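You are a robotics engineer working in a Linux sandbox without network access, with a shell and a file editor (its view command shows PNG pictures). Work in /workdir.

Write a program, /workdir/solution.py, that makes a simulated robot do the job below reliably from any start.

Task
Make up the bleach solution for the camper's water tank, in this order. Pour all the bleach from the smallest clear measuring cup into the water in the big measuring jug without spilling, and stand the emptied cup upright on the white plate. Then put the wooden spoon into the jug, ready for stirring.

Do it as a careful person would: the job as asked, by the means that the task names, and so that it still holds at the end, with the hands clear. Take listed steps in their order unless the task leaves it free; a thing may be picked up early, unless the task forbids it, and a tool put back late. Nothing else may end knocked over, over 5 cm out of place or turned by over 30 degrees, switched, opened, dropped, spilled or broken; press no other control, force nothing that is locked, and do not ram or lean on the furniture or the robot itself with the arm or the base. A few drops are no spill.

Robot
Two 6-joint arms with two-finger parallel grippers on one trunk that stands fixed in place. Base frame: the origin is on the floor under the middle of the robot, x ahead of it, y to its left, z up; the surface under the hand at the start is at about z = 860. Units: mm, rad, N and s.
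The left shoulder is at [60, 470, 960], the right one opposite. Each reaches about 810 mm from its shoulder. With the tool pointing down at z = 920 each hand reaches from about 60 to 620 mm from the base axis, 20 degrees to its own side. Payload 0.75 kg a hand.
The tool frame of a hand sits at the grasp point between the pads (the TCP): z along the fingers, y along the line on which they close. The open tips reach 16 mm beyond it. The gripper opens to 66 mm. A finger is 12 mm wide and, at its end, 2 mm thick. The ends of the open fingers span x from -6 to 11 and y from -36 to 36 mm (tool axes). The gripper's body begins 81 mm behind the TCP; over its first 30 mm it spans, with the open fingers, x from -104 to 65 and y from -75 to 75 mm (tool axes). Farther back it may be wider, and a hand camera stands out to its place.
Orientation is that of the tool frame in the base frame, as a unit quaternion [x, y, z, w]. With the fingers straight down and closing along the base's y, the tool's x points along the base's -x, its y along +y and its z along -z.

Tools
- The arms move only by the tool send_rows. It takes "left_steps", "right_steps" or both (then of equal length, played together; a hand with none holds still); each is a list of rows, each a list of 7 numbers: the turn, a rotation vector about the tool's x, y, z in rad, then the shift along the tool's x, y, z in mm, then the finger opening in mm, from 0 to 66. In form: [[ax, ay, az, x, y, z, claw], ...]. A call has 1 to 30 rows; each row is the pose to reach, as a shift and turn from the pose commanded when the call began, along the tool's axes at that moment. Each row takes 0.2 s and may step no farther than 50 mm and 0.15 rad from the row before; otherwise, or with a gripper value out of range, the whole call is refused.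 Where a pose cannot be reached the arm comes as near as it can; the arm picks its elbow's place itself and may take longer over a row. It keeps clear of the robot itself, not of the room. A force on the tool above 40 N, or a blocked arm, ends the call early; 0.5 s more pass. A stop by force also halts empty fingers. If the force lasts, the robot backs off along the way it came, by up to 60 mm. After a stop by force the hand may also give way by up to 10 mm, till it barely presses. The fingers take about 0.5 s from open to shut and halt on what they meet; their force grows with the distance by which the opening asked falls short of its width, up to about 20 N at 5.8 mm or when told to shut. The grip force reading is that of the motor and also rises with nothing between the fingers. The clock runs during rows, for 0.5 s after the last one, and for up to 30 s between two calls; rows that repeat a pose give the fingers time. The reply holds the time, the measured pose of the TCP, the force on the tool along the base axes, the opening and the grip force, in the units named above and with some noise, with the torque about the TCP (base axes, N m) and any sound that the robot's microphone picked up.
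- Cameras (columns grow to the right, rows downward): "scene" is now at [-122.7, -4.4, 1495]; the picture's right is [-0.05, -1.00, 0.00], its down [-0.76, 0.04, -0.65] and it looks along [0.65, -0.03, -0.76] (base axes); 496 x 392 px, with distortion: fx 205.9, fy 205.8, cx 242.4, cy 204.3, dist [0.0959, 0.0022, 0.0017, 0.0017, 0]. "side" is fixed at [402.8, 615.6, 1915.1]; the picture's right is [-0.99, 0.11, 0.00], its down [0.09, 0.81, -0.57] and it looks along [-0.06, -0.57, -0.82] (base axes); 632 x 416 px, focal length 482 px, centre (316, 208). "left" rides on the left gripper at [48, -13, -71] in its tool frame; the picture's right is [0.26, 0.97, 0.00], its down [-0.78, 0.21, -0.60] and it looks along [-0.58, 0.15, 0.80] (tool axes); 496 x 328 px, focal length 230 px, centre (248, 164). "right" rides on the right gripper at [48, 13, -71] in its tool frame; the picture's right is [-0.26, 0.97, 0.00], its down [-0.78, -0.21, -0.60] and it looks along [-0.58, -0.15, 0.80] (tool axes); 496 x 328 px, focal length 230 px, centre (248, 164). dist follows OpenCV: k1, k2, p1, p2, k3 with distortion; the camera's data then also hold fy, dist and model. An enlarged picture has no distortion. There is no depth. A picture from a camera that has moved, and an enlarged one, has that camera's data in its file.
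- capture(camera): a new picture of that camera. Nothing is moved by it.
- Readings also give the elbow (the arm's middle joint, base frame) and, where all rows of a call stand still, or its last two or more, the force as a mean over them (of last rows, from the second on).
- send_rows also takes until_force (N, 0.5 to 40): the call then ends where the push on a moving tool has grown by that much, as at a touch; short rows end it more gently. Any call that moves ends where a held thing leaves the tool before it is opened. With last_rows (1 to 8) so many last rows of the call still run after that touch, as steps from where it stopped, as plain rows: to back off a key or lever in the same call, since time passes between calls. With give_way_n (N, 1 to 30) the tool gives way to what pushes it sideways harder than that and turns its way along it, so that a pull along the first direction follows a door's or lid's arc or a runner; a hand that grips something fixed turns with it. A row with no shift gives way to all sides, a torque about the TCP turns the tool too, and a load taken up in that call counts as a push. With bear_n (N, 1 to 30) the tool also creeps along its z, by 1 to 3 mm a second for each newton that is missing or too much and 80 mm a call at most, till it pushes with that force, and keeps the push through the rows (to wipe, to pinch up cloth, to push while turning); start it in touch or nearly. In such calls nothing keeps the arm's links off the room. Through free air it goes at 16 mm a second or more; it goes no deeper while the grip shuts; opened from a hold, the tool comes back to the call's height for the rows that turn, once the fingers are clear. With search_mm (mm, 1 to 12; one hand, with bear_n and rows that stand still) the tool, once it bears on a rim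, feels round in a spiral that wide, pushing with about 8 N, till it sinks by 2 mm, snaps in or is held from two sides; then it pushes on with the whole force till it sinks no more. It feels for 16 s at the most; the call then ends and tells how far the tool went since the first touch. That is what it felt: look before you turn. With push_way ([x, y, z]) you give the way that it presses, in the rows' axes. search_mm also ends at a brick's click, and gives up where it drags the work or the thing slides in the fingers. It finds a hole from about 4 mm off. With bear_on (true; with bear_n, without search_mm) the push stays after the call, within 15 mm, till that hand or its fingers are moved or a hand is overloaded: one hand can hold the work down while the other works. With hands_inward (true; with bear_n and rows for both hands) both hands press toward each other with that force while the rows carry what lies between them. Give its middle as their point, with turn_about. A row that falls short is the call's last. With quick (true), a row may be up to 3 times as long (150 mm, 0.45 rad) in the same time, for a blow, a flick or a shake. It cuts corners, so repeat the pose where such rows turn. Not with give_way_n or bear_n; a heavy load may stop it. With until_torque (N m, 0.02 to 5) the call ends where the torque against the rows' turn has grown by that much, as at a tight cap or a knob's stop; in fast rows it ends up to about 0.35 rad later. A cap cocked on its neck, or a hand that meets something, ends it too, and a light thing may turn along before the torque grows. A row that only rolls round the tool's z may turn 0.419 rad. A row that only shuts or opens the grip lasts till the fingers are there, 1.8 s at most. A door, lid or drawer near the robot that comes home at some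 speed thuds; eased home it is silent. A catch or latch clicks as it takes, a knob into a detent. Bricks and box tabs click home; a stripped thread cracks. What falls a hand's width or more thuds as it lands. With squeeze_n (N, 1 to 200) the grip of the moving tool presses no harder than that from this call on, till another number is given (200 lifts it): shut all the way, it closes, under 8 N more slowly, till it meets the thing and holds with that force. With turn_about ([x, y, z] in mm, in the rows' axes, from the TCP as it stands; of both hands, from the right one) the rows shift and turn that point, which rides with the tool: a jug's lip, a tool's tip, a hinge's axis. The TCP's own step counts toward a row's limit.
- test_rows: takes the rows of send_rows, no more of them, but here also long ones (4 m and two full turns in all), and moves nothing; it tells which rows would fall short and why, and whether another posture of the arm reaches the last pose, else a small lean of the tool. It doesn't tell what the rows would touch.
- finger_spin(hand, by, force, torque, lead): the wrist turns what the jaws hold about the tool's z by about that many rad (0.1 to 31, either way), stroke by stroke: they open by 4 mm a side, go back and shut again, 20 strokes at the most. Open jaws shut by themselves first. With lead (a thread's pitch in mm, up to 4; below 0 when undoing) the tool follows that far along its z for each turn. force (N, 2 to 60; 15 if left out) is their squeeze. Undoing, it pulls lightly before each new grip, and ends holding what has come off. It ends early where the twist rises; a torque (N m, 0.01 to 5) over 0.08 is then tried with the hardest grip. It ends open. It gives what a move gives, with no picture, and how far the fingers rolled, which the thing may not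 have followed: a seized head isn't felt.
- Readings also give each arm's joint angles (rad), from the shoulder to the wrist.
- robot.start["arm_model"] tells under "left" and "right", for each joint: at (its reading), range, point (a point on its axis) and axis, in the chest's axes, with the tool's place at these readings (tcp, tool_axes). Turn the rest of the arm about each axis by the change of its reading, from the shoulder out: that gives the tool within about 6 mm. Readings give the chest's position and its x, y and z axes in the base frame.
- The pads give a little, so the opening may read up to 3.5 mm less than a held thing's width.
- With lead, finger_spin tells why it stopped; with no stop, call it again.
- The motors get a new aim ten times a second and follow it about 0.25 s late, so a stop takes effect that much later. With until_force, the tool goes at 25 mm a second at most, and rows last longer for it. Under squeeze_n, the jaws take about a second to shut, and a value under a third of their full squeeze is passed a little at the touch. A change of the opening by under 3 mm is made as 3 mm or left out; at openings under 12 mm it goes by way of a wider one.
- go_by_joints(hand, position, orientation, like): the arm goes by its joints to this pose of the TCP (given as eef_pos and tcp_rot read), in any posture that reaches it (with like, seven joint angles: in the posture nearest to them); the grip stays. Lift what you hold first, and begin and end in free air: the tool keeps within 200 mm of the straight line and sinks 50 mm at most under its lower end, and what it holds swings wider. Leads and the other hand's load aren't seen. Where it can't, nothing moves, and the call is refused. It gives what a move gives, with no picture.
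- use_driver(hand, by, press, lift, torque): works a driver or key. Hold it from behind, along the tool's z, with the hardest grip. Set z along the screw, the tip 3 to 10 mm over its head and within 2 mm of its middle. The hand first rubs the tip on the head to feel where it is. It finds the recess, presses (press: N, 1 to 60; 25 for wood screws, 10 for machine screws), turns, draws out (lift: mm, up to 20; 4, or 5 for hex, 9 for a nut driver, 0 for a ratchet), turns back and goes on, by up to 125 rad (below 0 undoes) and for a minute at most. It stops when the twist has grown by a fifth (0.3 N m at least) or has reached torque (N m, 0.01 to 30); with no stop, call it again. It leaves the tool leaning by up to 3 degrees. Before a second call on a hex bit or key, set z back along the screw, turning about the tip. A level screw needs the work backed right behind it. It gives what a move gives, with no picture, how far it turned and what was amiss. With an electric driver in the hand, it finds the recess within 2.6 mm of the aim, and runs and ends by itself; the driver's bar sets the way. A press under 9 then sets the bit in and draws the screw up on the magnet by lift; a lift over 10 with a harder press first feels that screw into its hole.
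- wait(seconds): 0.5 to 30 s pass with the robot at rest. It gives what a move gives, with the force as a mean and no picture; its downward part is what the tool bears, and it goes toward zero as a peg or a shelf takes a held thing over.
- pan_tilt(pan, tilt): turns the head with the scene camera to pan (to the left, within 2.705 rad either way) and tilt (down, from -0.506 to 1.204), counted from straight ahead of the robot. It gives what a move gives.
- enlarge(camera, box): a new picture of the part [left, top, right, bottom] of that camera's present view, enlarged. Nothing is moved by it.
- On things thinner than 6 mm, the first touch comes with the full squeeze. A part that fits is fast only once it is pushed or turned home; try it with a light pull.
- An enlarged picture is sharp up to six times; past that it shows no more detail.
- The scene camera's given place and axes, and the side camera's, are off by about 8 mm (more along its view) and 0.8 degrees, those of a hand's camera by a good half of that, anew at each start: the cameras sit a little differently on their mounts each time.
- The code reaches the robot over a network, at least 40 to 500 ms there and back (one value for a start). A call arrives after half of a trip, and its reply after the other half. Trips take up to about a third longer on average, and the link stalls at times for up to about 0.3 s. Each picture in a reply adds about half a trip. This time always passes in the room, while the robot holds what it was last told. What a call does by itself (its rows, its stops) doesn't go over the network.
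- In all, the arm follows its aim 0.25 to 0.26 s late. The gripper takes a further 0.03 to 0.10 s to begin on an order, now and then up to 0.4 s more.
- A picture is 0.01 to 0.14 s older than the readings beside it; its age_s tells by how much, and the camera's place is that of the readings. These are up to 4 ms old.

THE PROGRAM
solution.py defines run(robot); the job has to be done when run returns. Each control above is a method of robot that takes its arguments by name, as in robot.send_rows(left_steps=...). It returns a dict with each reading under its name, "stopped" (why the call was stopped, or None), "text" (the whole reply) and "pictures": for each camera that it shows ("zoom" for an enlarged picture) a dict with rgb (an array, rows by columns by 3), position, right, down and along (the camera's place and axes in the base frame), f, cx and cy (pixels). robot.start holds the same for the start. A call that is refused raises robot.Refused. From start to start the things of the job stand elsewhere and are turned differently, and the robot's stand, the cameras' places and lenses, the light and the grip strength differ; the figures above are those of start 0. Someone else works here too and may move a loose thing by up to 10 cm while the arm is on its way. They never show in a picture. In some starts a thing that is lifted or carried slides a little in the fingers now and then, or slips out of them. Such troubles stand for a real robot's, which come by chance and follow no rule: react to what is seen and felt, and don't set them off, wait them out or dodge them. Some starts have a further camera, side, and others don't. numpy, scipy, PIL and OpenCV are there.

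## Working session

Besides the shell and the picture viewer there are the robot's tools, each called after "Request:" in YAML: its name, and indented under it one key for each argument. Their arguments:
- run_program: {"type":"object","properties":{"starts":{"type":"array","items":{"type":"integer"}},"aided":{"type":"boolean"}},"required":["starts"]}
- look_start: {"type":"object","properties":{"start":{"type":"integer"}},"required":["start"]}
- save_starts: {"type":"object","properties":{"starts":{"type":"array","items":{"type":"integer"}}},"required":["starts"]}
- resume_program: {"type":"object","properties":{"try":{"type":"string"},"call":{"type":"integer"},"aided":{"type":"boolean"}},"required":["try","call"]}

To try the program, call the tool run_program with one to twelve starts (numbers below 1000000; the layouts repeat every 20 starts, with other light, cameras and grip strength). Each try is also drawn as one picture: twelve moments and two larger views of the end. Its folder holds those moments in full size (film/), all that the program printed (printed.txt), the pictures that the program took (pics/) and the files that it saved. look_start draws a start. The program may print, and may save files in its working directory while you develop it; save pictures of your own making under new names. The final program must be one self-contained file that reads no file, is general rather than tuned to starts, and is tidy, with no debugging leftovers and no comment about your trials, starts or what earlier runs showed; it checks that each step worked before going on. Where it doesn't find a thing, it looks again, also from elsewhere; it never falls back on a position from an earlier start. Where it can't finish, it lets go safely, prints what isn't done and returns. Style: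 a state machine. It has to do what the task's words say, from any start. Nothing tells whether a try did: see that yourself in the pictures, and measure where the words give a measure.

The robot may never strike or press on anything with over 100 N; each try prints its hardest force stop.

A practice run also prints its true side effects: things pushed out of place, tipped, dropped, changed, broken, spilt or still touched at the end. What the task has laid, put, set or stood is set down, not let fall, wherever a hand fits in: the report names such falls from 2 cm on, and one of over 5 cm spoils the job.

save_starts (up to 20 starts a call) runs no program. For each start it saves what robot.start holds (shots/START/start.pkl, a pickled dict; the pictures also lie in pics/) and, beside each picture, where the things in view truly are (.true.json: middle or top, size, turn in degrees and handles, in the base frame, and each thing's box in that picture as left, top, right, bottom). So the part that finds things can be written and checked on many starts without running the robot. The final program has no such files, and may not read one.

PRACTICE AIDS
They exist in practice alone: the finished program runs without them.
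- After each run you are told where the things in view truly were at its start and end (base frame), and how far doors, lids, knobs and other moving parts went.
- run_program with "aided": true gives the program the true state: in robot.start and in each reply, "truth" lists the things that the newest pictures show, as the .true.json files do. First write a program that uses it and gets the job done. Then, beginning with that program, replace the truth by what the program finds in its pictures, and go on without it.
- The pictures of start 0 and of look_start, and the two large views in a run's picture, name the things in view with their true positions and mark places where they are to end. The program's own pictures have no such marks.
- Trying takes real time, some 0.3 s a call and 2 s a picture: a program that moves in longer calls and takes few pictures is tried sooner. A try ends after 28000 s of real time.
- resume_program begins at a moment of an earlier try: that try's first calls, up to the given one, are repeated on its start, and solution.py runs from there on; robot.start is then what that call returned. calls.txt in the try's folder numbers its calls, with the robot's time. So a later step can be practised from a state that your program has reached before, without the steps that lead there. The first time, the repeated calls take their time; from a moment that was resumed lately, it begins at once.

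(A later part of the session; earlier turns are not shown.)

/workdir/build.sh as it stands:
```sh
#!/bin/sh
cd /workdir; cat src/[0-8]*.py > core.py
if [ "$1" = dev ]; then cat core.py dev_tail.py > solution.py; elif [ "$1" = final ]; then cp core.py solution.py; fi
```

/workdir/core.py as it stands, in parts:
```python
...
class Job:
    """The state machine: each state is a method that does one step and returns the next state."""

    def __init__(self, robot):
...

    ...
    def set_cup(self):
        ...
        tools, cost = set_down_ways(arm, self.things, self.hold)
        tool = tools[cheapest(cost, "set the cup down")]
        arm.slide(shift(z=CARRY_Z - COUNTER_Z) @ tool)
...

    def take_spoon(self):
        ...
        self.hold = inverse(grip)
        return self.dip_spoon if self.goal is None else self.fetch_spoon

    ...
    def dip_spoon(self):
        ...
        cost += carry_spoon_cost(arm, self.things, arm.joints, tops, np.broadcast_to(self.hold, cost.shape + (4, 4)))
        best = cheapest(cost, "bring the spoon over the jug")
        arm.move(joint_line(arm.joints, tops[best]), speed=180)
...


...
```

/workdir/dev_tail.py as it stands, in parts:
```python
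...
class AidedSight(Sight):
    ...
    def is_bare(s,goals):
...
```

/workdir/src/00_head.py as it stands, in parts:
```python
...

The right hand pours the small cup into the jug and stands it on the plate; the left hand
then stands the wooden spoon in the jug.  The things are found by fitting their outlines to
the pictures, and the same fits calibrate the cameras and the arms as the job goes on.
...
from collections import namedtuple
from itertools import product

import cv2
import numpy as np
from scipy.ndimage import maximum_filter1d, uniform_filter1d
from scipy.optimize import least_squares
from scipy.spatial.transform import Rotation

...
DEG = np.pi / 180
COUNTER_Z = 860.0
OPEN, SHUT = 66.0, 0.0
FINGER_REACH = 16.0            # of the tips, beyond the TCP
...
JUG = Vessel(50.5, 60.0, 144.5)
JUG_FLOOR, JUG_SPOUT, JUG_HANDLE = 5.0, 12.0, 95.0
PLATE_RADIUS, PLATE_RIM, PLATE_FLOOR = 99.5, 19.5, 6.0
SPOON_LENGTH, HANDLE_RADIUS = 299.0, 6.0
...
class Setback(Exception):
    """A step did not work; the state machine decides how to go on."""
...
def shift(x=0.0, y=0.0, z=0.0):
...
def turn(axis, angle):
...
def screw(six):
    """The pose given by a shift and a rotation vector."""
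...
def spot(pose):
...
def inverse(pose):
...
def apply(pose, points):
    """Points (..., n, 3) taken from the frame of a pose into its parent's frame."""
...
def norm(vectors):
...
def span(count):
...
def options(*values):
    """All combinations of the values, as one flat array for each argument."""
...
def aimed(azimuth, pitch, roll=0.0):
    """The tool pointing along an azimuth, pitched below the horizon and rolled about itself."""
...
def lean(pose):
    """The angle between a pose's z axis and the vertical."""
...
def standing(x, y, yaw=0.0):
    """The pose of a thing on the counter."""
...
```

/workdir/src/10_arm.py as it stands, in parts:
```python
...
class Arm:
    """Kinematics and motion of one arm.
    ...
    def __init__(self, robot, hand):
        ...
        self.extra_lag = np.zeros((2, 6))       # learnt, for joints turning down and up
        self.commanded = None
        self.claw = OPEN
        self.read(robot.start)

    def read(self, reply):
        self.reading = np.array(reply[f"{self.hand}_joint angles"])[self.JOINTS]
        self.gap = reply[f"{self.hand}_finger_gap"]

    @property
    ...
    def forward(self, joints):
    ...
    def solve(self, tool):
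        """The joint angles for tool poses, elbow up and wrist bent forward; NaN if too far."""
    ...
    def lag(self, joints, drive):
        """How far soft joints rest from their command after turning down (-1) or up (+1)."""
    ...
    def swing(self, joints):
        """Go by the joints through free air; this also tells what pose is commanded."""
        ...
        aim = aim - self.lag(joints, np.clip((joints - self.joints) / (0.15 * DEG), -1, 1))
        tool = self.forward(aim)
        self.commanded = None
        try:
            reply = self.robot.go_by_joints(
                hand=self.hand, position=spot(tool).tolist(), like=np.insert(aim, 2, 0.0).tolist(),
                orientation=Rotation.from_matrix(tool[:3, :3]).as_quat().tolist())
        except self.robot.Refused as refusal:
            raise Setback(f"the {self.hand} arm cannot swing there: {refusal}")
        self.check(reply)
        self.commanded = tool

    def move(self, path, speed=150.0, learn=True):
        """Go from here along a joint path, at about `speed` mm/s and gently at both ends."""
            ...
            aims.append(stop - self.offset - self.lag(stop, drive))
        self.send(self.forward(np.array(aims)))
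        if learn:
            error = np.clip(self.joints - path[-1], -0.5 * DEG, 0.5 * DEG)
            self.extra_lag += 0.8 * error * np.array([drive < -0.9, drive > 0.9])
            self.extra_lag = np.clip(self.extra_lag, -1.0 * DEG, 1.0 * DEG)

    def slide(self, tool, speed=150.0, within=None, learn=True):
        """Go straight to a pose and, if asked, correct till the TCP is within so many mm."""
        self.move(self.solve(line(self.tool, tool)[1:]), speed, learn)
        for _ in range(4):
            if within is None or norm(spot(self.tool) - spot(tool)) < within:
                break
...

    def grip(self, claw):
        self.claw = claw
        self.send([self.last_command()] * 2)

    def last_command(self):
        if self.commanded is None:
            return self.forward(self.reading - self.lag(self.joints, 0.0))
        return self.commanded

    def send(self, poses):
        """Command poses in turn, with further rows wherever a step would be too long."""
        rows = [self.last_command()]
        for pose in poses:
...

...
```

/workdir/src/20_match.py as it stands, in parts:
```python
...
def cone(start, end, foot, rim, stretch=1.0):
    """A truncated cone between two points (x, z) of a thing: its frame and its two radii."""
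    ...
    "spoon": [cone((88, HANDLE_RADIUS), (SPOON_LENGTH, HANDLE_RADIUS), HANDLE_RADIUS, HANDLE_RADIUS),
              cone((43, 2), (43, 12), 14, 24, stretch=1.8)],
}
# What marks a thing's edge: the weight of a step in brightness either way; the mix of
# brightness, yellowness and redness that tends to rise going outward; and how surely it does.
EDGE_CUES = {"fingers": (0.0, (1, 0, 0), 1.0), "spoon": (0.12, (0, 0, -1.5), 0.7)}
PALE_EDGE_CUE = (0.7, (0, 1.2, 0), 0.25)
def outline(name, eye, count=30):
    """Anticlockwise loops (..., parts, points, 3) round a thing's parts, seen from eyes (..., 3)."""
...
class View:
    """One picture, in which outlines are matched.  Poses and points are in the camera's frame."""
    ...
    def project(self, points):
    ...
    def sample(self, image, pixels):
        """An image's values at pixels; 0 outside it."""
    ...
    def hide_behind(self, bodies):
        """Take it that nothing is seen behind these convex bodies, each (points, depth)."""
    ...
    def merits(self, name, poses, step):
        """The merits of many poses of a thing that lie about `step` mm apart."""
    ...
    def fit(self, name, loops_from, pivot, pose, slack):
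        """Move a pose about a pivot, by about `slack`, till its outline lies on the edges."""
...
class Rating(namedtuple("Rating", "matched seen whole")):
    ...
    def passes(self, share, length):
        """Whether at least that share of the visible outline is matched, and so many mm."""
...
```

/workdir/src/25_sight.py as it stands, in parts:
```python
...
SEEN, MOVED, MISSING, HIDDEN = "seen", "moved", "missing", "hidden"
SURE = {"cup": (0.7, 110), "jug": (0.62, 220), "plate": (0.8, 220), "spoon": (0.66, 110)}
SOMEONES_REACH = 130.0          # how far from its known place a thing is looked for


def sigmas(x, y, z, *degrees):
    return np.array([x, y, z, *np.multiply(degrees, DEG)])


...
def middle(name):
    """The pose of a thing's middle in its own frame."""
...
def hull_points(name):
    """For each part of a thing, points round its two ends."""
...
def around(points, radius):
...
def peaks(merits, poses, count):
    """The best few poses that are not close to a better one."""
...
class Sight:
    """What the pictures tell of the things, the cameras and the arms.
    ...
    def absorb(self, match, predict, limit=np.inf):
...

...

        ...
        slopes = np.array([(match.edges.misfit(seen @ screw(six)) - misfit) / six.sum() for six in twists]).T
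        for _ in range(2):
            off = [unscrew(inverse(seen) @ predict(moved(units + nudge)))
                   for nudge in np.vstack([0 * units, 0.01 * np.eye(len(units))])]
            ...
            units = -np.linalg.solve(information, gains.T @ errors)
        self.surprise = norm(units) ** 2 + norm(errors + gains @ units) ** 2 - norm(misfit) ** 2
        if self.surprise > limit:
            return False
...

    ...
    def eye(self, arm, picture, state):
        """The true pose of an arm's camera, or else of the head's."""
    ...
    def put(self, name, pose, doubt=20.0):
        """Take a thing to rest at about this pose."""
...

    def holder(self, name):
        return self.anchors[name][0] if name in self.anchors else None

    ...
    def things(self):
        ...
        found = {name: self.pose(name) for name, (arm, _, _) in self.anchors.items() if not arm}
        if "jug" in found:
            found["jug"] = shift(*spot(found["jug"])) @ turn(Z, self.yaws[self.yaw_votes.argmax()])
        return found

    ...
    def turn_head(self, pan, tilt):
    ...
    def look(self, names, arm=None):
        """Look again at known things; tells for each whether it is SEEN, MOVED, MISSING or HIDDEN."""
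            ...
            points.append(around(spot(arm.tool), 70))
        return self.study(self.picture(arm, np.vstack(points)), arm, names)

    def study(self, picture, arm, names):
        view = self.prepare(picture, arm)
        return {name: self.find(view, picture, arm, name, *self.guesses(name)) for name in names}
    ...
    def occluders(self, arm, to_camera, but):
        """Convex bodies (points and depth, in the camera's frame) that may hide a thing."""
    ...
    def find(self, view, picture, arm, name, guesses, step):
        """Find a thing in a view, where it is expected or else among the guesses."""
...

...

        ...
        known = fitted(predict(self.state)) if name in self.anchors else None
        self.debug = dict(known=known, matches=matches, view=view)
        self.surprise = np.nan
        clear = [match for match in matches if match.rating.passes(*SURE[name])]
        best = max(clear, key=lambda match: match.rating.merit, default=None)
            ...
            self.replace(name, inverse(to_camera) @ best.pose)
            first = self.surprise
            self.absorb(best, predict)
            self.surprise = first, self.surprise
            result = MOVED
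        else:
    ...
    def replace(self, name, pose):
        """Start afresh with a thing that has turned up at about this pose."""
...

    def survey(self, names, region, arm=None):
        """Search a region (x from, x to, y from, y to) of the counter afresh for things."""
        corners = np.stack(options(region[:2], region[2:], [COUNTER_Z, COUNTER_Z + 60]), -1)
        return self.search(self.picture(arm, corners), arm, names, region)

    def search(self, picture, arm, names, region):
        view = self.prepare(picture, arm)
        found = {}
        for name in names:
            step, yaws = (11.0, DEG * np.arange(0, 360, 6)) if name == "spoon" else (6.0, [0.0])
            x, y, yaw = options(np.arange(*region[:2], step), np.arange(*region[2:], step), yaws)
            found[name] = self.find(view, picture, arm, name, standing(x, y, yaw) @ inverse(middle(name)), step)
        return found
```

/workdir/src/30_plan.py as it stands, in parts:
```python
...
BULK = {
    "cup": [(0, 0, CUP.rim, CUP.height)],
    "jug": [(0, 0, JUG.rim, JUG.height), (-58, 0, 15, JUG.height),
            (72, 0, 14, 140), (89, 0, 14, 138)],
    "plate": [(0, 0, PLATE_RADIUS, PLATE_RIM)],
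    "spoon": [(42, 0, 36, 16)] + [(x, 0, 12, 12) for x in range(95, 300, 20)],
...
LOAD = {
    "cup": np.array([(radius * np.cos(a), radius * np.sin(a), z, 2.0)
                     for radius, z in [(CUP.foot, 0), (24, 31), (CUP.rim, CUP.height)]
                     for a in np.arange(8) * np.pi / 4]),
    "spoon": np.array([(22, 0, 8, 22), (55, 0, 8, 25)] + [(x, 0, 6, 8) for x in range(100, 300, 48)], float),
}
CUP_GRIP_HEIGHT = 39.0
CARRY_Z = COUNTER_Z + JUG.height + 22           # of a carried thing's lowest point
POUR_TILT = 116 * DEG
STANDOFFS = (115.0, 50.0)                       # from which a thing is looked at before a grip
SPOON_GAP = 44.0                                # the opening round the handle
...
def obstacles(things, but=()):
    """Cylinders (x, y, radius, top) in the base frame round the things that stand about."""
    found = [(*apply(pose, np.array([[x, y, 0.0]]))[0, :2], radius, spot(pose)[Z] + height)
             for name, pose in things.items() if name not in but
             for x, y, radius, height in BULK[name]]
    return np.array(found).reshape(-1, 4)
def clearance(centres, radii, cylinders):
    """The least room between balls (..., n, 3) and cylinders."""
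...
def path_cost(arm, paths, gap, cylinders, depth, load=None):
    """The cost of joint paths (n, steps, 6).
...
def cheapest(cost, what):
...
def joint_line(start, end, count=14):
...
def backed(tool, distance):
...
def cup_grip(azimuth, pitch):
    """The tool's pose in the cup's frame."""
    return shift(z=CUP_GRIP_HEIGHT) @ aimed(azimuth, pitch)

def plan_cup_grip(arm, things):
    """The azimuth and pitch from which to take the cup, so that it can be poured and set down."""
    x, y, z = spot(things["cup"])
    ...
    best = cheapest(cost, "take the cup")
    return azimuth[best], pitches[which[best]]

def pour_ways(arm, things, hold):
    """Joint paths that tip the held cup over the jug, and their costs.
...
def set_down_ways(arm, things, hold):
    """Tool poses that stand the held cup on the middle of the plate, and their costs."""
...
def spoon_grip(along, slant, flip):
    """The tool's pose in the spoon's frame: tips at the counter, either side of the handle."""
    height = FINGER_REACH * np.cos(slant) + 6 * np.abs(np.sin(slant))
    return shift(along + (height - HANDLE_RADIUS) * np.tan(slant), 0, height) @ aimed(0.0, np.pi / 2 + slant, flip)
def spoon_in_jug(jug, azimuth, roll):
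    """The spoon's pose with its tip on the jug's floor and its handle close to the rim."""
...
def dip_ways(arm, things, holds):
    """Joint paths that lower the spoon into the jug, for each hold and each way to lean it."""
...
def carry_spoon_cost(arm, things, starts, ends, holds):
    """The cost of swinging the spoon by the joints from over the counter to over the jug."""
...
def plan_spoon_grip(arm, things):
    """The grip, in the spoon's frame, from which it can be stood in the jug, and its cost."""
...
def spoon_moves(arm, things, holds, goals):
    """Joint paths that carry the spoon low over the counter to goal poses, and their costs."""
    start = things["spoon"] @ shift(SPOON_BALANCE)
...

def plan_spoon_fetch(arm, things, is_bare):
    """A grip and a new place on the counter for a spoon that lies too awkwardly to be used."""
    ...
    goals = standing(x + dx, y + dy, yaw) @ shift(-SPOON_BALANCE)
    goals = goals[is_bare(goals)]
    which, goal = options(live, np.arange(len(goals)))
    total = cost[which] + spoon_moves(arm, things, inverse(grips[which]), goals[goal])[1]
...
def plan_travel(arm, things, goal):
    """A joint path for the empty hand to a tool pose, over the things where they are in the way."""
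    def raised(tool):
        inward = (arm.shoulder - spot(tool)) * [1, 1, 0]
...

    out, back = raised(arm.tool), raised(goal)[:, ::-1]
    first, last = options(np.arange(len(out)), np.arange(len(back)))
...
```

View /workdir/pics/a.png

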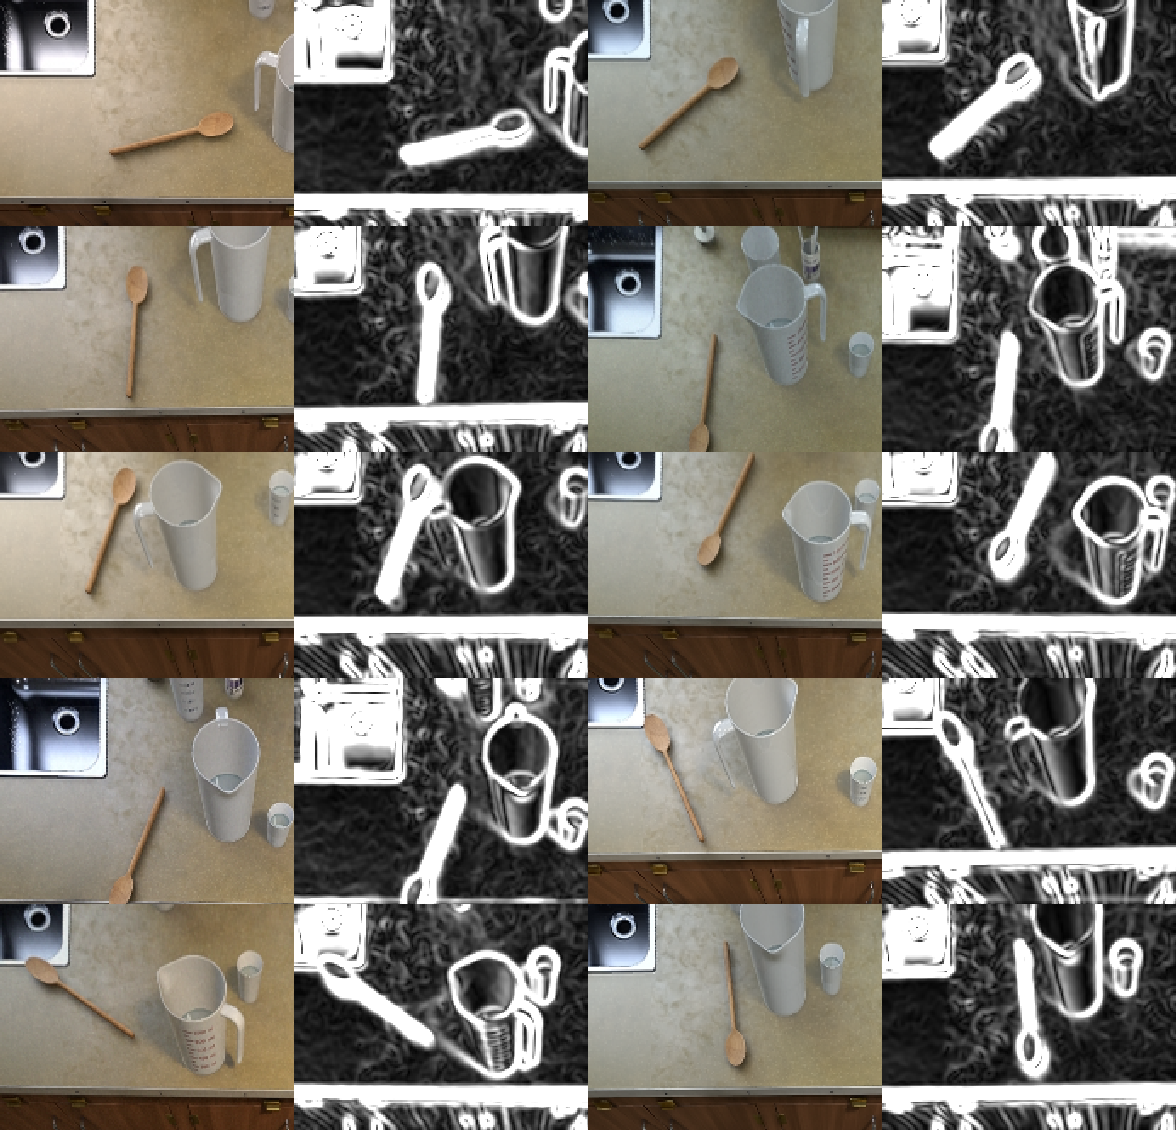

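```bash
cd /workdir && cp -r src src_old && python - <<'E'
import re
def sub(path, old, new, count=1):
    s=open(path).read()
    assert s.count(old)>=1, (path, old)
    assert count!=1 or s.count(old)==1, (path, old, s.count(old))
    open(path,'w').write(s.replace(old,new))

H='src/00_head.py'
sub(H,"from scipy.ndimage import maximum_filter1d, uniform_filter1d\nfrom scipy.optimize import least_squares\n",
 "from scipy.ndimage import label, maximum_filter1d, uniform_filter1d\nfrom scipy.optimize import least_squares\nfrom scipy.spatial import cKDTree\n")
sub(H,"from itertools import product\n","")
sub(H,'''The right hand pours the small cup into the jug and stands it on the plate; the left hand
then stands the wooden spoon in the jug.''','''One hand pours the small cup into the jug and stands it on the plate; the other hand
then stands the wooden spoon in the jug.''')

A='src/10_arm.py'
sub(A,'''        tool = self.forward(aim)
        self.commanded = None
        try:
            reply = self.robot.go_by_joints(
                hand=self.hand, position=spot(tool).tolist(), like=np.insert(aim, 2, 0.0).tolist(),
                orientation=Rotation.from_matrix(tool[:3, :3]).as_quat().tolist())
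        except self.robot.Refused as refusal:
            raise Setback(f"the {self.hand} arm cannot swing there: {refusal}")
        self.check(reply)
        self.commanded = tool
''','''        tool = self.forward(aim)
        self.order(self.robot.go_by_joints, tool, hand=self.hand, like=np.insert(aim, 2, 0.0).tolist(),
                   position=spot(tool).tolist(), orientation=Rotation.from_matrix(tool[:3, :3]).as_quat().tolist())
''')
sub(A,'''        self.send(self.forward(np.array(aims)))
        if learn:''','''        self.send(self.forward(np.array(aims)))
        if norm(spot(self.tool) - spot(self.forward(path[-1]))) > 35:
            raise Setback(f"the {self.hand} arm fell short")
        if learn:''')
sub(A,"        for _ in range(4):\n            if within","        for _ in range(2):\n            if within")
sub(A,'''        self.send([self.last_command()] * 2)

    def last_command(self):
        if self.commanded is None:
            return self.forward(self.reading - self.lag(self.joints, 0.0))
        return self.commanded
''','''        self.send([self.commanded] * 2)
''')
sub(A,"rows = [self.last_command()]","rows = [self.commanded]")
sub(A,'''            self.commanded = None
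            self.check(self.robot.send_rows(**{f"{self.hand}_steps": steps}))
            self.commanded = batch[-1]

    def check(self, reply):
        self.read(reply)
        if reply["stopped"]:
''','''            self.order(self.robot.send_rows, batch[-1], **{f"{self.hand}_steps": steps})

    def order(self, control, last_pose, **arguments):
        """Call one of the robot's controls and keep track of the pose that is commanded."""
        try:
            reply = control(**arguments)
        except self.robot.Refused as refusal:
            raise Setback(f"a move of the {self.hand} arm was refused: {refusal}")
        self.read(reply)
        self.commanded = self.forward(self.reading) if reply["stopped"] else last_pose
        if reply["stopped"]:
''')
sub(A,'''        self.commanded = None
        self.claw = OPEN
        self.read(robot.start)
''','''        self.claw = OPEN
        self.read(robot.start)
        self.commanded = self.forward(self.reading)
''')

M='src/20_match.py'
sub(M,'''              cone((43, 2), (43, 12), 14, 24, stretch=1.8)],
}''','''              cone((43, 2), (43, 12), 14, 24, stretch=1.8)],
    "spoon's end": [cone((180, HANDLE_RADIUS), (SPOON_LENGTH, HANDLE_RADIUS), HANDLE_RADIUS, HANDLE_RADIUS)],
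}''')
sub(M,'''"spoon": (0.12, (0, 0, -1.5), 0.7)}''','''"spoon": (0.12, (0, 0, -1.5), 0.7),
             "spoon's end": (0.25, (0, 0, -1.5), 0.5)}''')

S='src/25_sight.py'
sub(S,'''        self.surprise = norm(units) ** 2 + norm(errors + gains @ units) ** 2 - norm(misfit) ** 2
        if self.surprise > limit:''','''        surprise = norm(units) ** 2 + norm(errors + gains @ units) ** 2 - norm(misfit) ** 2
        if surprise > limit:''')
sub(S,'''        self.debug = dict(known=known, matches=matches, view=view)
        self.surprise = np.nan
''','')
sub(S,'''            first = self.surprise
''','')
sub(S,'''            self.surprise = first, self.surprise
''','')
sub(S,'''    def holder(self, name):''','''    def forget(self, name):
        self.anchors.pop(name, None)

    def holder(self, name):''')
sub(S,'''        if "jug" in found:
            found["jug"] = shift(*spot(found["jug"])) @ turn(Z, self.yaws[self.yaw_votes.argmax()])
        return found''','''        for name, yaw in {"cup": 0.0, "plate": 0.0, "jug": self.yaws[self.yaw_votes.argmax()]}.items():
            if name in found:
                found[name] = shift(*spot(found[name])) @ turn(Z, yaw)
        return found''')
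s=open(S).read()
i=s.index('    def survey(self')
s=s[:i]+'''    def survey(self, names, region, arm=None):
        """Search a region of the counter afresh for things."""
        picture = self.picture(arm, corners(region))
        view = self.prepare(picture, arm)
        for name in names:
            step, yaws = (11.0, DEG * np.arange(0, 360, 6)) if name == "spoon" else (6.0, [0.0])
            x, y, yaw = options(np.arange(*region.x, step), np.arange(*region.y, step), yaws)
            self.find(view, picture, arm, name, standing(x, y, yaw) @ inverse(middle(name)), step)

    def clutter(self, region):
        """Points (n, 3) of a region that are not on the widest stretch of plain counter in it."""
        picture = self.picture(None, corners(region))
        view = View(picture)
        x, y = np.meshgrid(np.arange(*region.x, 4.0), np.arange(*region.y, 4.0), indexing="ij")
        cells = spot(standing(x, y))
        tones = view.sample(view.tones, view.project(apply(inverse(self.eye(None, picture, self.state)), cells)))
        plain = norm(np.dstack(np.gradient(cv2.GaussianBlur(tones, (0, 0), 1.5), axis=(0, 1)))) < 0.03
        patches, _ = label(np.pad(plain[1:-1, 1:-1], 1))
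        return cells[patches != 1 + np.bincount(patches.ravel(), minlength=2)[1:].argmax()]

    def sees_spoon_in_jug(self, arm=None):
        """Whether the spoon's handle is seen leaning on the jug's rim; if so, it is taken to be there."""
        name = "spoon's end"
        azimuth, slope = options(DEG * np.arange(0, 360, 4), DEG * np.arange(50, 75, 3))
        guesses = (self.things["jug"] @ turn(Z, azimuth) @ shift(JUG.rim - 9, 0, JUG.height) @ turn(Y, -slope)
                   @ shift((JUG_FLOOR - JUG.height) / np.sin(slope), 0, -HANDLE_RADIUS))
        picture = self.picture(arm, around(apply(guesses, hull_points(name)[0][::16]), 20))
        view = self.prepare(picture, arm)
        to_camera = inverse(self.eye(arm, picture, self.state))
        view.hide_behind(self.occluders(arm, to_camera, "spoon"))
        guesses = to_camera @ guesses
        for pose in peaks(view.merits(name, guesses, 6.0), guesses, 3):
            match = view.fit(name, lambda eye: outline(name, eye), pose @ middle("spoon"), pose, sigmas(4, 3, 3, 1, 2, 2))
            if match.rating.passes(*SURE[name]):
                self.put("spoon", inverse(to_camera) @ match.pose)
                return True
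        return False
'''
open(S,'w').write(s)
sub(S,'''"spoon": (0.66, 110)}''','''"spoon": (0.66, 110),
        "spoon's end": (0.66, 110)}''')
sub(S,'''def sigmas(x''','''Region = namedtuple("Region", "x y")            # of the counter: the least and the most of each


def corners(region):
    return np.stack(options(region.x, region.y, [COUNTER_Z, COUNTER_Z + 60]), -1)


def sigmas(x''')
sub(S,"looked for\n\n\nRegion","looked for\n\nRegion")
sub(S,'''        return self.study(self.picture(arm, np.vstack(points)), arm, names)

    def study(self, picture, arm, names):
        view''','''        picture = self.picture(arm, np.vstack(points))
        view''')

P='src/30_plan.py'
sub(P,'''    found = [(*apply(pose, np.array([[x, y, 0.0]]))[0, :2], radius, spot(pose)[Z] + height)
             for name, pose in things.items() if name not in but
             for x, y, radius, height in BULK[name]]''','''    found = [(*spot(pose @ shift(x, y))[:2], radius, spot(pose @ shift(x, y))[Z] + height)
             for name, pose in things.items() if name not in but
             for x, y, radius, height in BULK[name]]''')
sub(P,"    return shift(z=CUP_GRIP_HEIGHT) @ aimed(azimuth, pitch)","    return shift(z=CUP_GRIP_HEIGHT) @ aimed(azimuth, pitch) @ shift(z=CUP_GRIP_DEPTH)")
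sub(P,"CUP_GRIP_HEIGHT = 39.0\n","CUP_GRIP_HEIGHT, CUP_GRIP_DEPTH = 39.0, 5.0     # where the tool's axis meets the cup's; the TCP beyond\n")
sub(P,'"""The azimuth and pitch from which to take the cup, so that it can be poured and set down."""','"""The grip, in the cup\'s frame, from which it can be poured and set down."""')
sub(P,"    return azimuth[best], pitches[which[best]]","    return cup_grip(azimuth[best], pitches[which[best]])")
sub(P,'''tips at the counter, either side of the handle."""
    height = FINGER_REACH * np.cos(slant) + 6 * np.abs(np.sin(slant))''','''tips just bearing on the counter, either side of the handle."""
    height = FINGER_REACH * np.cos(slant) + 6 * np.abs(np.sin(slant)) - 4''')
sub(P,"def plan_spoon_fetch(arm, things, is_bare):","def plan_spoon_fetch(arm, things, clutter):")
sub(P,'''    goals = goals[is_bare(goals)]
''','''    clutter = clutter[clearance(clutter[:, None], 0.0, obstacles({"spoon": things["spoon"]})) > 18]
    goals = goals[cKDTree(clutter).query(apply(goals, LOAD["spoon"][:, :3]))[0].min(-1) > 26]
''')
E
cat > src/40_job.py <<'E'

# ---------------------------------------------------------------------------- the job

Step = namedtuple("Step", "state thing target words")
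POUR = Step("pour", "cup", "jug", "pour the bleach into the jug")
STAND = Step("stand_cup", "cup", "plate", "stand the emptied cup on the plate")
DIP = Step("dip_spoon", "spoon", "jug", "put the spoon into the jug")

THINGS = ["plate", "jug", "cup", "spoon"]
RIGHT_HALF, LEFT_HALF = Region((230, 760), (-560, 130)), Region((230, 760), (-130, 560))
HELD_GAP = {"cup": (41.0, 52.0), "spoon": (6.0, 16.0)}
WIDE_GAP = {"cup": OPEN, "spoon": SPOON_GAP}
EASY = 45.0                     # the cost up to which the spoon is used from where it lies
MOST_SETBACKS = 12


def apart(name, first, second):
    """How far a thing, or else either end of the spoon, is from where it was."""
    ends = np.array([[0.0, 0, 0], 2 * spot(middle(name))])
    return norm(apply(first, ends) - apply(second, ends)).max()


class Job:
    """The state machine: each state is a method that does one step and returns the next state."""

    def __init__(self, robot):
        self.robot = robot
        self.arms = [Arm(robot, "right"), Arm(robot, "left")]
        self.sight = Sight(robot, self.arms)
        self.to_do = [POUR, STAND, DIP]
        self.planned = {}               # where the things were when the present move was planned
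        self.origin = None              # where the held thing was taken from
        self.snags = 0                  # setbacks since it was taken

    def run(self):
        state, setbacks = self.prepare, 0
        while state:
            try:
                state = state()
            except Setback as setback:
                print(f"Setback in {state.__name__}: {setback}.")
                setbacks += 1
                state = self.recover if setbacks < MOST_SETBACKS else self.give_up

    # -- states

    def prepare(self):
        for arm in self.arms:
            arm.swing(arm.solve(park_pose(arm)))
        return self.locate

    def decide(self):
        """Go on with the first step that is still to do."""
        if not self.to_do:
            return self.finish
        step = self.to_do[0]
        if self.lacking():
            return self.locate
        if self.sight.holder(step.thing):
            return getattr(self, step.state)
        return self.take_cup if step.thing == "cup" else self.take_spoon

    def locate(self):
        """Search the counter for what is not known: with the head, then from above with the hands."""
        self.sight.turn_head(0.0, 0.75)
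        self.survey(["plate", "jug", "cup"], RIGHT_HALF)
        self.survey(["jug", "spoon"], LEFT_HALF)
        for attempt in range(2):
            for arm in self.arms:
                for x, y in [(450, 90), (450, 330)]:
                    if self.lacking() and not self.load(arm):
                        y *= arm.side
                        self.travel(arm, plan_lookout(arm, self.things, np.array([x, y, COUNTER_Z]), attempt))
                        self.survey(self.lacking(), Region((x - 220, x + 260), (y - 260, y + 260)), arm)
                if not self.load(arm):
                    self.park(arm)
        if self.lacking():
            raise Setback(f"the {' and the '.join(self.lacking())} cannot be found")
        return self.decide

    def take_cup(self):
        arm = self.nearest_arm("cup")
        self.inspect(arm, ["cup", "jug", "plate"])
        self.take("cup", arm, plan_cup_grip(arm, self.things))
        return self.decide

    def pour(self):
        """Tip the cup over the jug in stages, measuring both anew before each."""
        arm = self.lift("cup")
        self.confirm(["jug"], None, arm)
        self.planned = self.things
        paths, costs = pour_ways(arm, self.things, self.sight.hold("cup"))
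        way = cheapest(costs, "pour")
        arm.slide(shift(z=10) @ arm.forward(paths[way, 0]), speed=120)
        for stage in np.split(np.arange(paths.shape[1]), [1, 7, 13]):
            self.confirm(["jug", "cup"], arm, None)
            path = pour_ways(arm, self.things, self.sight.hold("cup"))[0][way]
            arm.move(path[stage], speed=100)
        self.confirm(["cup"], arm, None)
        if lean(self.sight.pose("cup")) < 100 * DEG:
            raise Setback("the cup is not tipped far enough")
        self.robot.wait(seconds=2.5)
        self.to_do.remove(POUR)
        arm.move(path[::-1], speed=200)
        return self.decide

    def stand_cup(self):
        arm = self.lift("cup")
        self.confirm(["plate"], None, arm)
        self.planned = self.things
        tools, costs = set_down_ways(arm, self.things, self.sight.hold("cup"))
        way = cheapest(costs, "set the cup down")
        arm.slide(shift(z=CARRY_Z - COUNTER_Z) @ tools[way])
        for height in (35.0, -3.0):
            self.confirm(["plate", "cup"], arm, None)
            tool = set_down_ways(arm, self.things, self.sight.hold("cup"))[0][way]
            arm.slide(shift(z=height) @ tool, speed=120 if height > 0 else 50, learn=height > 0)
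        self.let_go("cup", shift(*spot(self.sight.pose("cup"))[:2], COUNTER_Z + PLATE_FLOOR))
        self.check_cup(arm)
        self.to_do.remove(STAND)
        self.park(arm)
        return self.decide

    def take_spoon(self):
        arm = self.nearest_arm("spoon")
        self.inspect(arm, ["spoon", "jug"])
        grip, cost = plan_spoon_grip(arm, self.things)
        if cost > EASY:
            return self.fetch_spoon
        self.take("spoon", arm, grip)
        return self.decide

    def fetch_spoon(self):
        """Lay a spoon whose handle is out of easy reach on a better place."""
        arm = self.nearest_arm("spoon")
        self.park(arm)
        grip, place = plan_spoon_fetch(arm, self.things, self.sight.clutter(LEFT_HALF if arm.side > 0 else RIGHT_HALF))
        self.take("spoon", arm, grip)
        paths, costs = spoon_moves(arm, self.things, self.sight.hold("spoon")[None], place[None])
        arm.move(paths[cheapest(costs, "carry the spoon")], speed=120)
        self.lay_down("spoon", place)
        return self.decide

    def dip_spoon(self):
        """Turn the spoon bowl down, lower it into the jug and lean it on the rim."""
        arm = self.lift("spoon")
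        self.confirm(["jug"], None, arm)
        self.planned = self.things
        hold = self.sight.hold("spoon")
        _, azimuth, roll, tops, costs = dip_ways(arm, self.things, hold[None])
        costs += carry_spoon_cost(arm, self.things, arm.joints, tops, np.broadcast_to(hold, costs.shape + (4, 4)))
        way = cheapest(costs, "bring the spoon over the jug")
        arm.move(joint_line(arm.joints, tops[way]), speed=180)
        for height in (CARRY_Z - COUNTER_Z - JUG_FLOOR, 70.0, 0.0):
            self.confirm(["jug", "spoon"], arm, None)
            tool = spoon_in_jug(self.things["jug"], azimuth[way], roll[way]) @ inverse(self.sight.hold("spoon"))
            arm.slide(shift(z=height) @ tool, speed=80, within=5 if height else None, learn=height > 0)
        self.let_go("spoon", self.sight.pose("spoon"))
        self.check_spoon(arm)
        self.to_do.remove(DIP)
        return self.decide

    def finish(self):
        """Take the hands away and see that the cup still stands on the plate."""
        for arm in self.arms:
            self.park(arm)
        if self.watch(["cup", "plate"]) != SEEN or not self.cup_is_on_plate():
            self.to_do.append(STAND)
            self.check_cup(self.nearest_arm("cup"))
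            self.to_do.remove(STAND)
            self.park(self.nearest_arm("cup"))
        print("The bleach is in the jug, the cup stands on the plate and the spoon stands in the jug.")
        return None

    def recover(self):
        """Note what has left the fingers, and bring both arms out of the way."""
        self.planned = {}
        for arm in self.arms:
            name = self.load(arm)
            if name and not self.grips(name, arm):
                self.sight.forget(name)
            elif name:
                self.snags += 1
                self.withdraw(name)
                if self.snags > 2:
                    self.put_back(name)
            if not self.load(arm):
                self.open_and_back_off(arm)
                self.park(arm)
                arm.swing(arm.solve(park_pose(arm)))
        return self.decide

    def give_up(self):
        for arm in self.arms:
            try:
                name = self.load(arm)
                if name and self.grips(name, arm):
                    self.withdraw(name)
                    self.put_back(name)
                self.open_and_back_off(arm)
                self.park(arm)
            except Setback as setback:
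                print(f"The {arm.hand} hand could not be cleared: {setback}.")
        print("Not done: " + "; ".join(step.words for step in self.to_do) + "." if self.to_do else "All is done.")
        return None

    # -- knowing

    @property
    def things(self):
        return self.sight.things

    def lacking(self):
        """The things that the steps still to do need and whose places are not known."""
        needed = {name for step in self.to_do for name in (step.thing, step.target)}
        return [name for name in THINGS if name in needed and name not in self.sight.anchors]

    def load(self, arm):
        return next((name for name in HELD_GAP if self.sight.holder(name) is arm), None)

    def grips(self, name, arm):
        return HELD_GAP[name][0] < arm.gap < HELD_GAP[name][1]

    def nearest_arm(self, name):
        """The arm on that side of the jug on which the plate, or else the spoon, is."""
        other = self.things["plate" if name == "cup" else name] @ middle(name)
        return max(self.arms, key=lambda arm: arm.side * (spot(other)[Y] + spot(self.things[name] @ middle(name))[Y]))

    def cup_is_on_plate(self):
        return norm(spot(self.things["cup"]) - spot(self.things["plate"])) < 45

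    # -- looking

    def survey(self, names, region, arm=None):
        names = [name for name in names if name in self.lacking()]
        if names:
            self.sight.survey(names, region, arm)

    def watch(self, names, arm=None):
        """Look at things, again and again while one is on the move; tells how the first was found."""
        names = [name for name in names if name in self.sight.anchors]
        for _ in range(5):
            found = self.sight.look(names, arm)
            if MOVED not in found.values():
                break
        return found[names[0]]

    def confirm(self, names, *eyes):
        """See the first thing with one of these cameras, and that nothing has moved since the planning."""
        if not any(self.watch(names, eye) == SEEN for eye in eyes):
            if not self.sight.holder(names[0]):
                self.sight.forget(names[0])
            raise Setback(f"the {names[0]} is not seen where it was")
        for name, pose in self.things.items():
            if apart(name, pose, self.planned.get(name, pose)) > 25:
                raise Setback(f"the {name} has moved")

    def inspect(self, arm, names):
        """Look at things from above the first, from other sides too if it is not seen."""
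        for attempt in range(3):
            self.travel(arm, plan_viewpoint(arm, self.things, spot(self.things[names[0]] @ middle(names[0])), attempt))
            if self.watch(names, arm) == SEEN:
                return
        self.sight.forget(names[0])
        raise Setback(f"the {names[0]} is not seen where it was")

    def check_cup(self, arm):
        if self.watch(["cup", "plate"], arm) != SEEN:
            self.inspect(arm, ["cup", "plate"])
        if not self.cup_is_on_plate():
            raise Setback("the cup does not stand on the plate")

    def check_spoon(self, arm):
        if not self.sight.sees_spoon_in_jug(arm):
            self.park(arm)
            self.confirm(["jug"], None)
            if not self.sight.sees_spoon_in_jug():
                self.sight.forget("spoon")
                raise Setback("the spoon is not seen in the jug")

    # -- moving

    def travel(self, arm, tool):
        arm.move(plan_travel(arm, self.things, tool), speed=220)

    def park(self, arm):
        arm.claw = OPEN
        if norm(spot(arm.tool) - spot(park_pose(arm))) > 60:
            self.travel(arm, park_pose(arm))

    def take(self, name, arm, grip):
        """Bring the fingers round a thing in stages, correcting by a picture at each, and close them."""
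        self.planned = self.things
        arm.claw = WIDE_GAP[name]
        self.travel(arm, backed(self.things[name] @ grip, STANDOFFS[0]))
        self.confirm([name, "jug"], arm, None)
        for distance in (STANDOFFS[1], 0.0):
            for _ in range(3):
                arm.slide(backed(self.things[name] @ grip, distance), speed=100 if distance else 60,
                          learn=distance > 0 or name == "cup")
                self.confirm([name], arm, None)
                if norm((spot(arm.tool) - spot(backed(self.things[name] @ grip, distance)))[:2]) < 6:
                    break
        self.origin, self.snags = self.things[name], 0
        hold = inverse(arm.tool) @ self.origin
        arm.grip(SHUT)
        if not self.grips(name, arm):
            raise Setback(f"the fingers missed the {name}")
        self.sight.take(name, arm, hold)
        self.watch([name], arm)

    def lift(self, name):
        """Raise a held thing above the others, the cup upright; gives the arm that holds it."""
        arm, self.planned = self.sight.holder(name), {}
        arm.slide(raised(arm.tool, name, self.sight.hold(name)), speed=100)
        if not self.grips(name, arm):
            raise Setback(f"the {name} has left the fingers")
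        self.watch([name], arm)
        return arm

    def withdraw(self, name):
        """Bring a held thing up and toward the shoulder, to clear the view."""
        arm = self.lift(name)
        inward = (arm.shoulder - spot(arm.tool)) * [1, 1, 0]
        arm.slide(shift(*inward * np.clip(1 - 450 / norm(inward), 0, 0.25)) @ arm.tool, speed=120)

    def put_back(self, name):
        arm = self.sight.holder(name)
        place, top = plan_put_back(arm, self.things, name, self.sight.hold(name), self.origin)
        if name == "cup":
            arm.slide(arm.forward(top), speed=120)
        else:
            arm.move(joint_line(arm.joints, top))
        self.lay_down(name, place)

    def lay_down(self, name, place):
        arm = self.sight.holder(name)
        self.watch([name], arm)
        arm.slide(shift(z=-3) @ place @ inverse(self.sight.hold(name)), speed=60, learn=False)
        self.let_go(name, place)

    def let_go(self, name, place):
        arm = self.sight.holder(name)
        arm.grip(WIDE_GAP[name])
        self.sight.put(name, place, 8.0)
        arm.slide(backed(arm.tool, 90 if name == "cup" else 60), speed=90)

    def open_and_back_off(self, arm):
        if arm.claw == SHUT:
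            arm.grip(OPEN)
        if spot(arm.tool)[Z] < CARRY_Z:
            arm.slide(backed(arm.tool, 70), speed=90)


def run(robot):
    Job(robot).run()
E
cat >> src/30_plan.py <<'E'


def plan_lookout(arm, things, target, attempt):
    """A tool pose, well above the jug wherever that is, from which the hand's camera sees round a point."""
    return plan_viewpoint(arm, things, target + [0, 0, 50], attempt)


def plan_put_back(arm, things, name, hold, origin):
    """A clear place at or near where a held thing was taken from, and the joints above it."""
    dx, dy = options([0, -20, 20, -40, 40], [0, -20, 20, -40, 40])
    places = shift(dx, dy) @ origin
    paths = arm.solve(shift(z=(CARRY_Z - COUNTER_Z) * span(6)) @ (places @ inverse(hold))[:, None])
    cost = path_cost(arm, paths, WIDE_GAP[name], obstacles(things), np.inf, (name, hold)) + 0.3 * np.hypot(dx, dy)
    best = cheapest(cost, f"put the {name} back")
    return places[best], paths[best, -1]


def raised(tool, name, hold):
    """The tool's pose with a held thing lifted to the height for carrying, and upright if it is the cup."""
    if name == "cup":
        up = (tool @ hold)[:3, Z]
        axis = np.cross(up, [0, 0, 1])
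        place = shift(*spot(tool))
        tool = place @ screw(np.append([0, 0, 0], axis * lean(tool @ hold) / (norm(axis) + 1e-9))) @ inverse(place) @ tool
    lowest = apply(tool @ hold, LOAD[name][:, :3])[:, Z].min()
    return shift(z=max(CARRY_Z + (10 if name == "cup" else 50) - lowest, 0)) @ tool


def park_pose(arm):
    return shift(arm.shoulder[X] + 240, arm.shoulder[Y], COUNTER_Z + 320) @ aimed(0.0, np.pi / 2)
E
sed -i 's/    def raised(tool):/    def ways_up(tool):/; s/out, back = raised(arm.tool), raised(goal)/out, back = ways_up(arm.tool), ways_up(goal)/' src/30_plan.py
./build.sh && python -c "import core"
```

```text
(no output)
```

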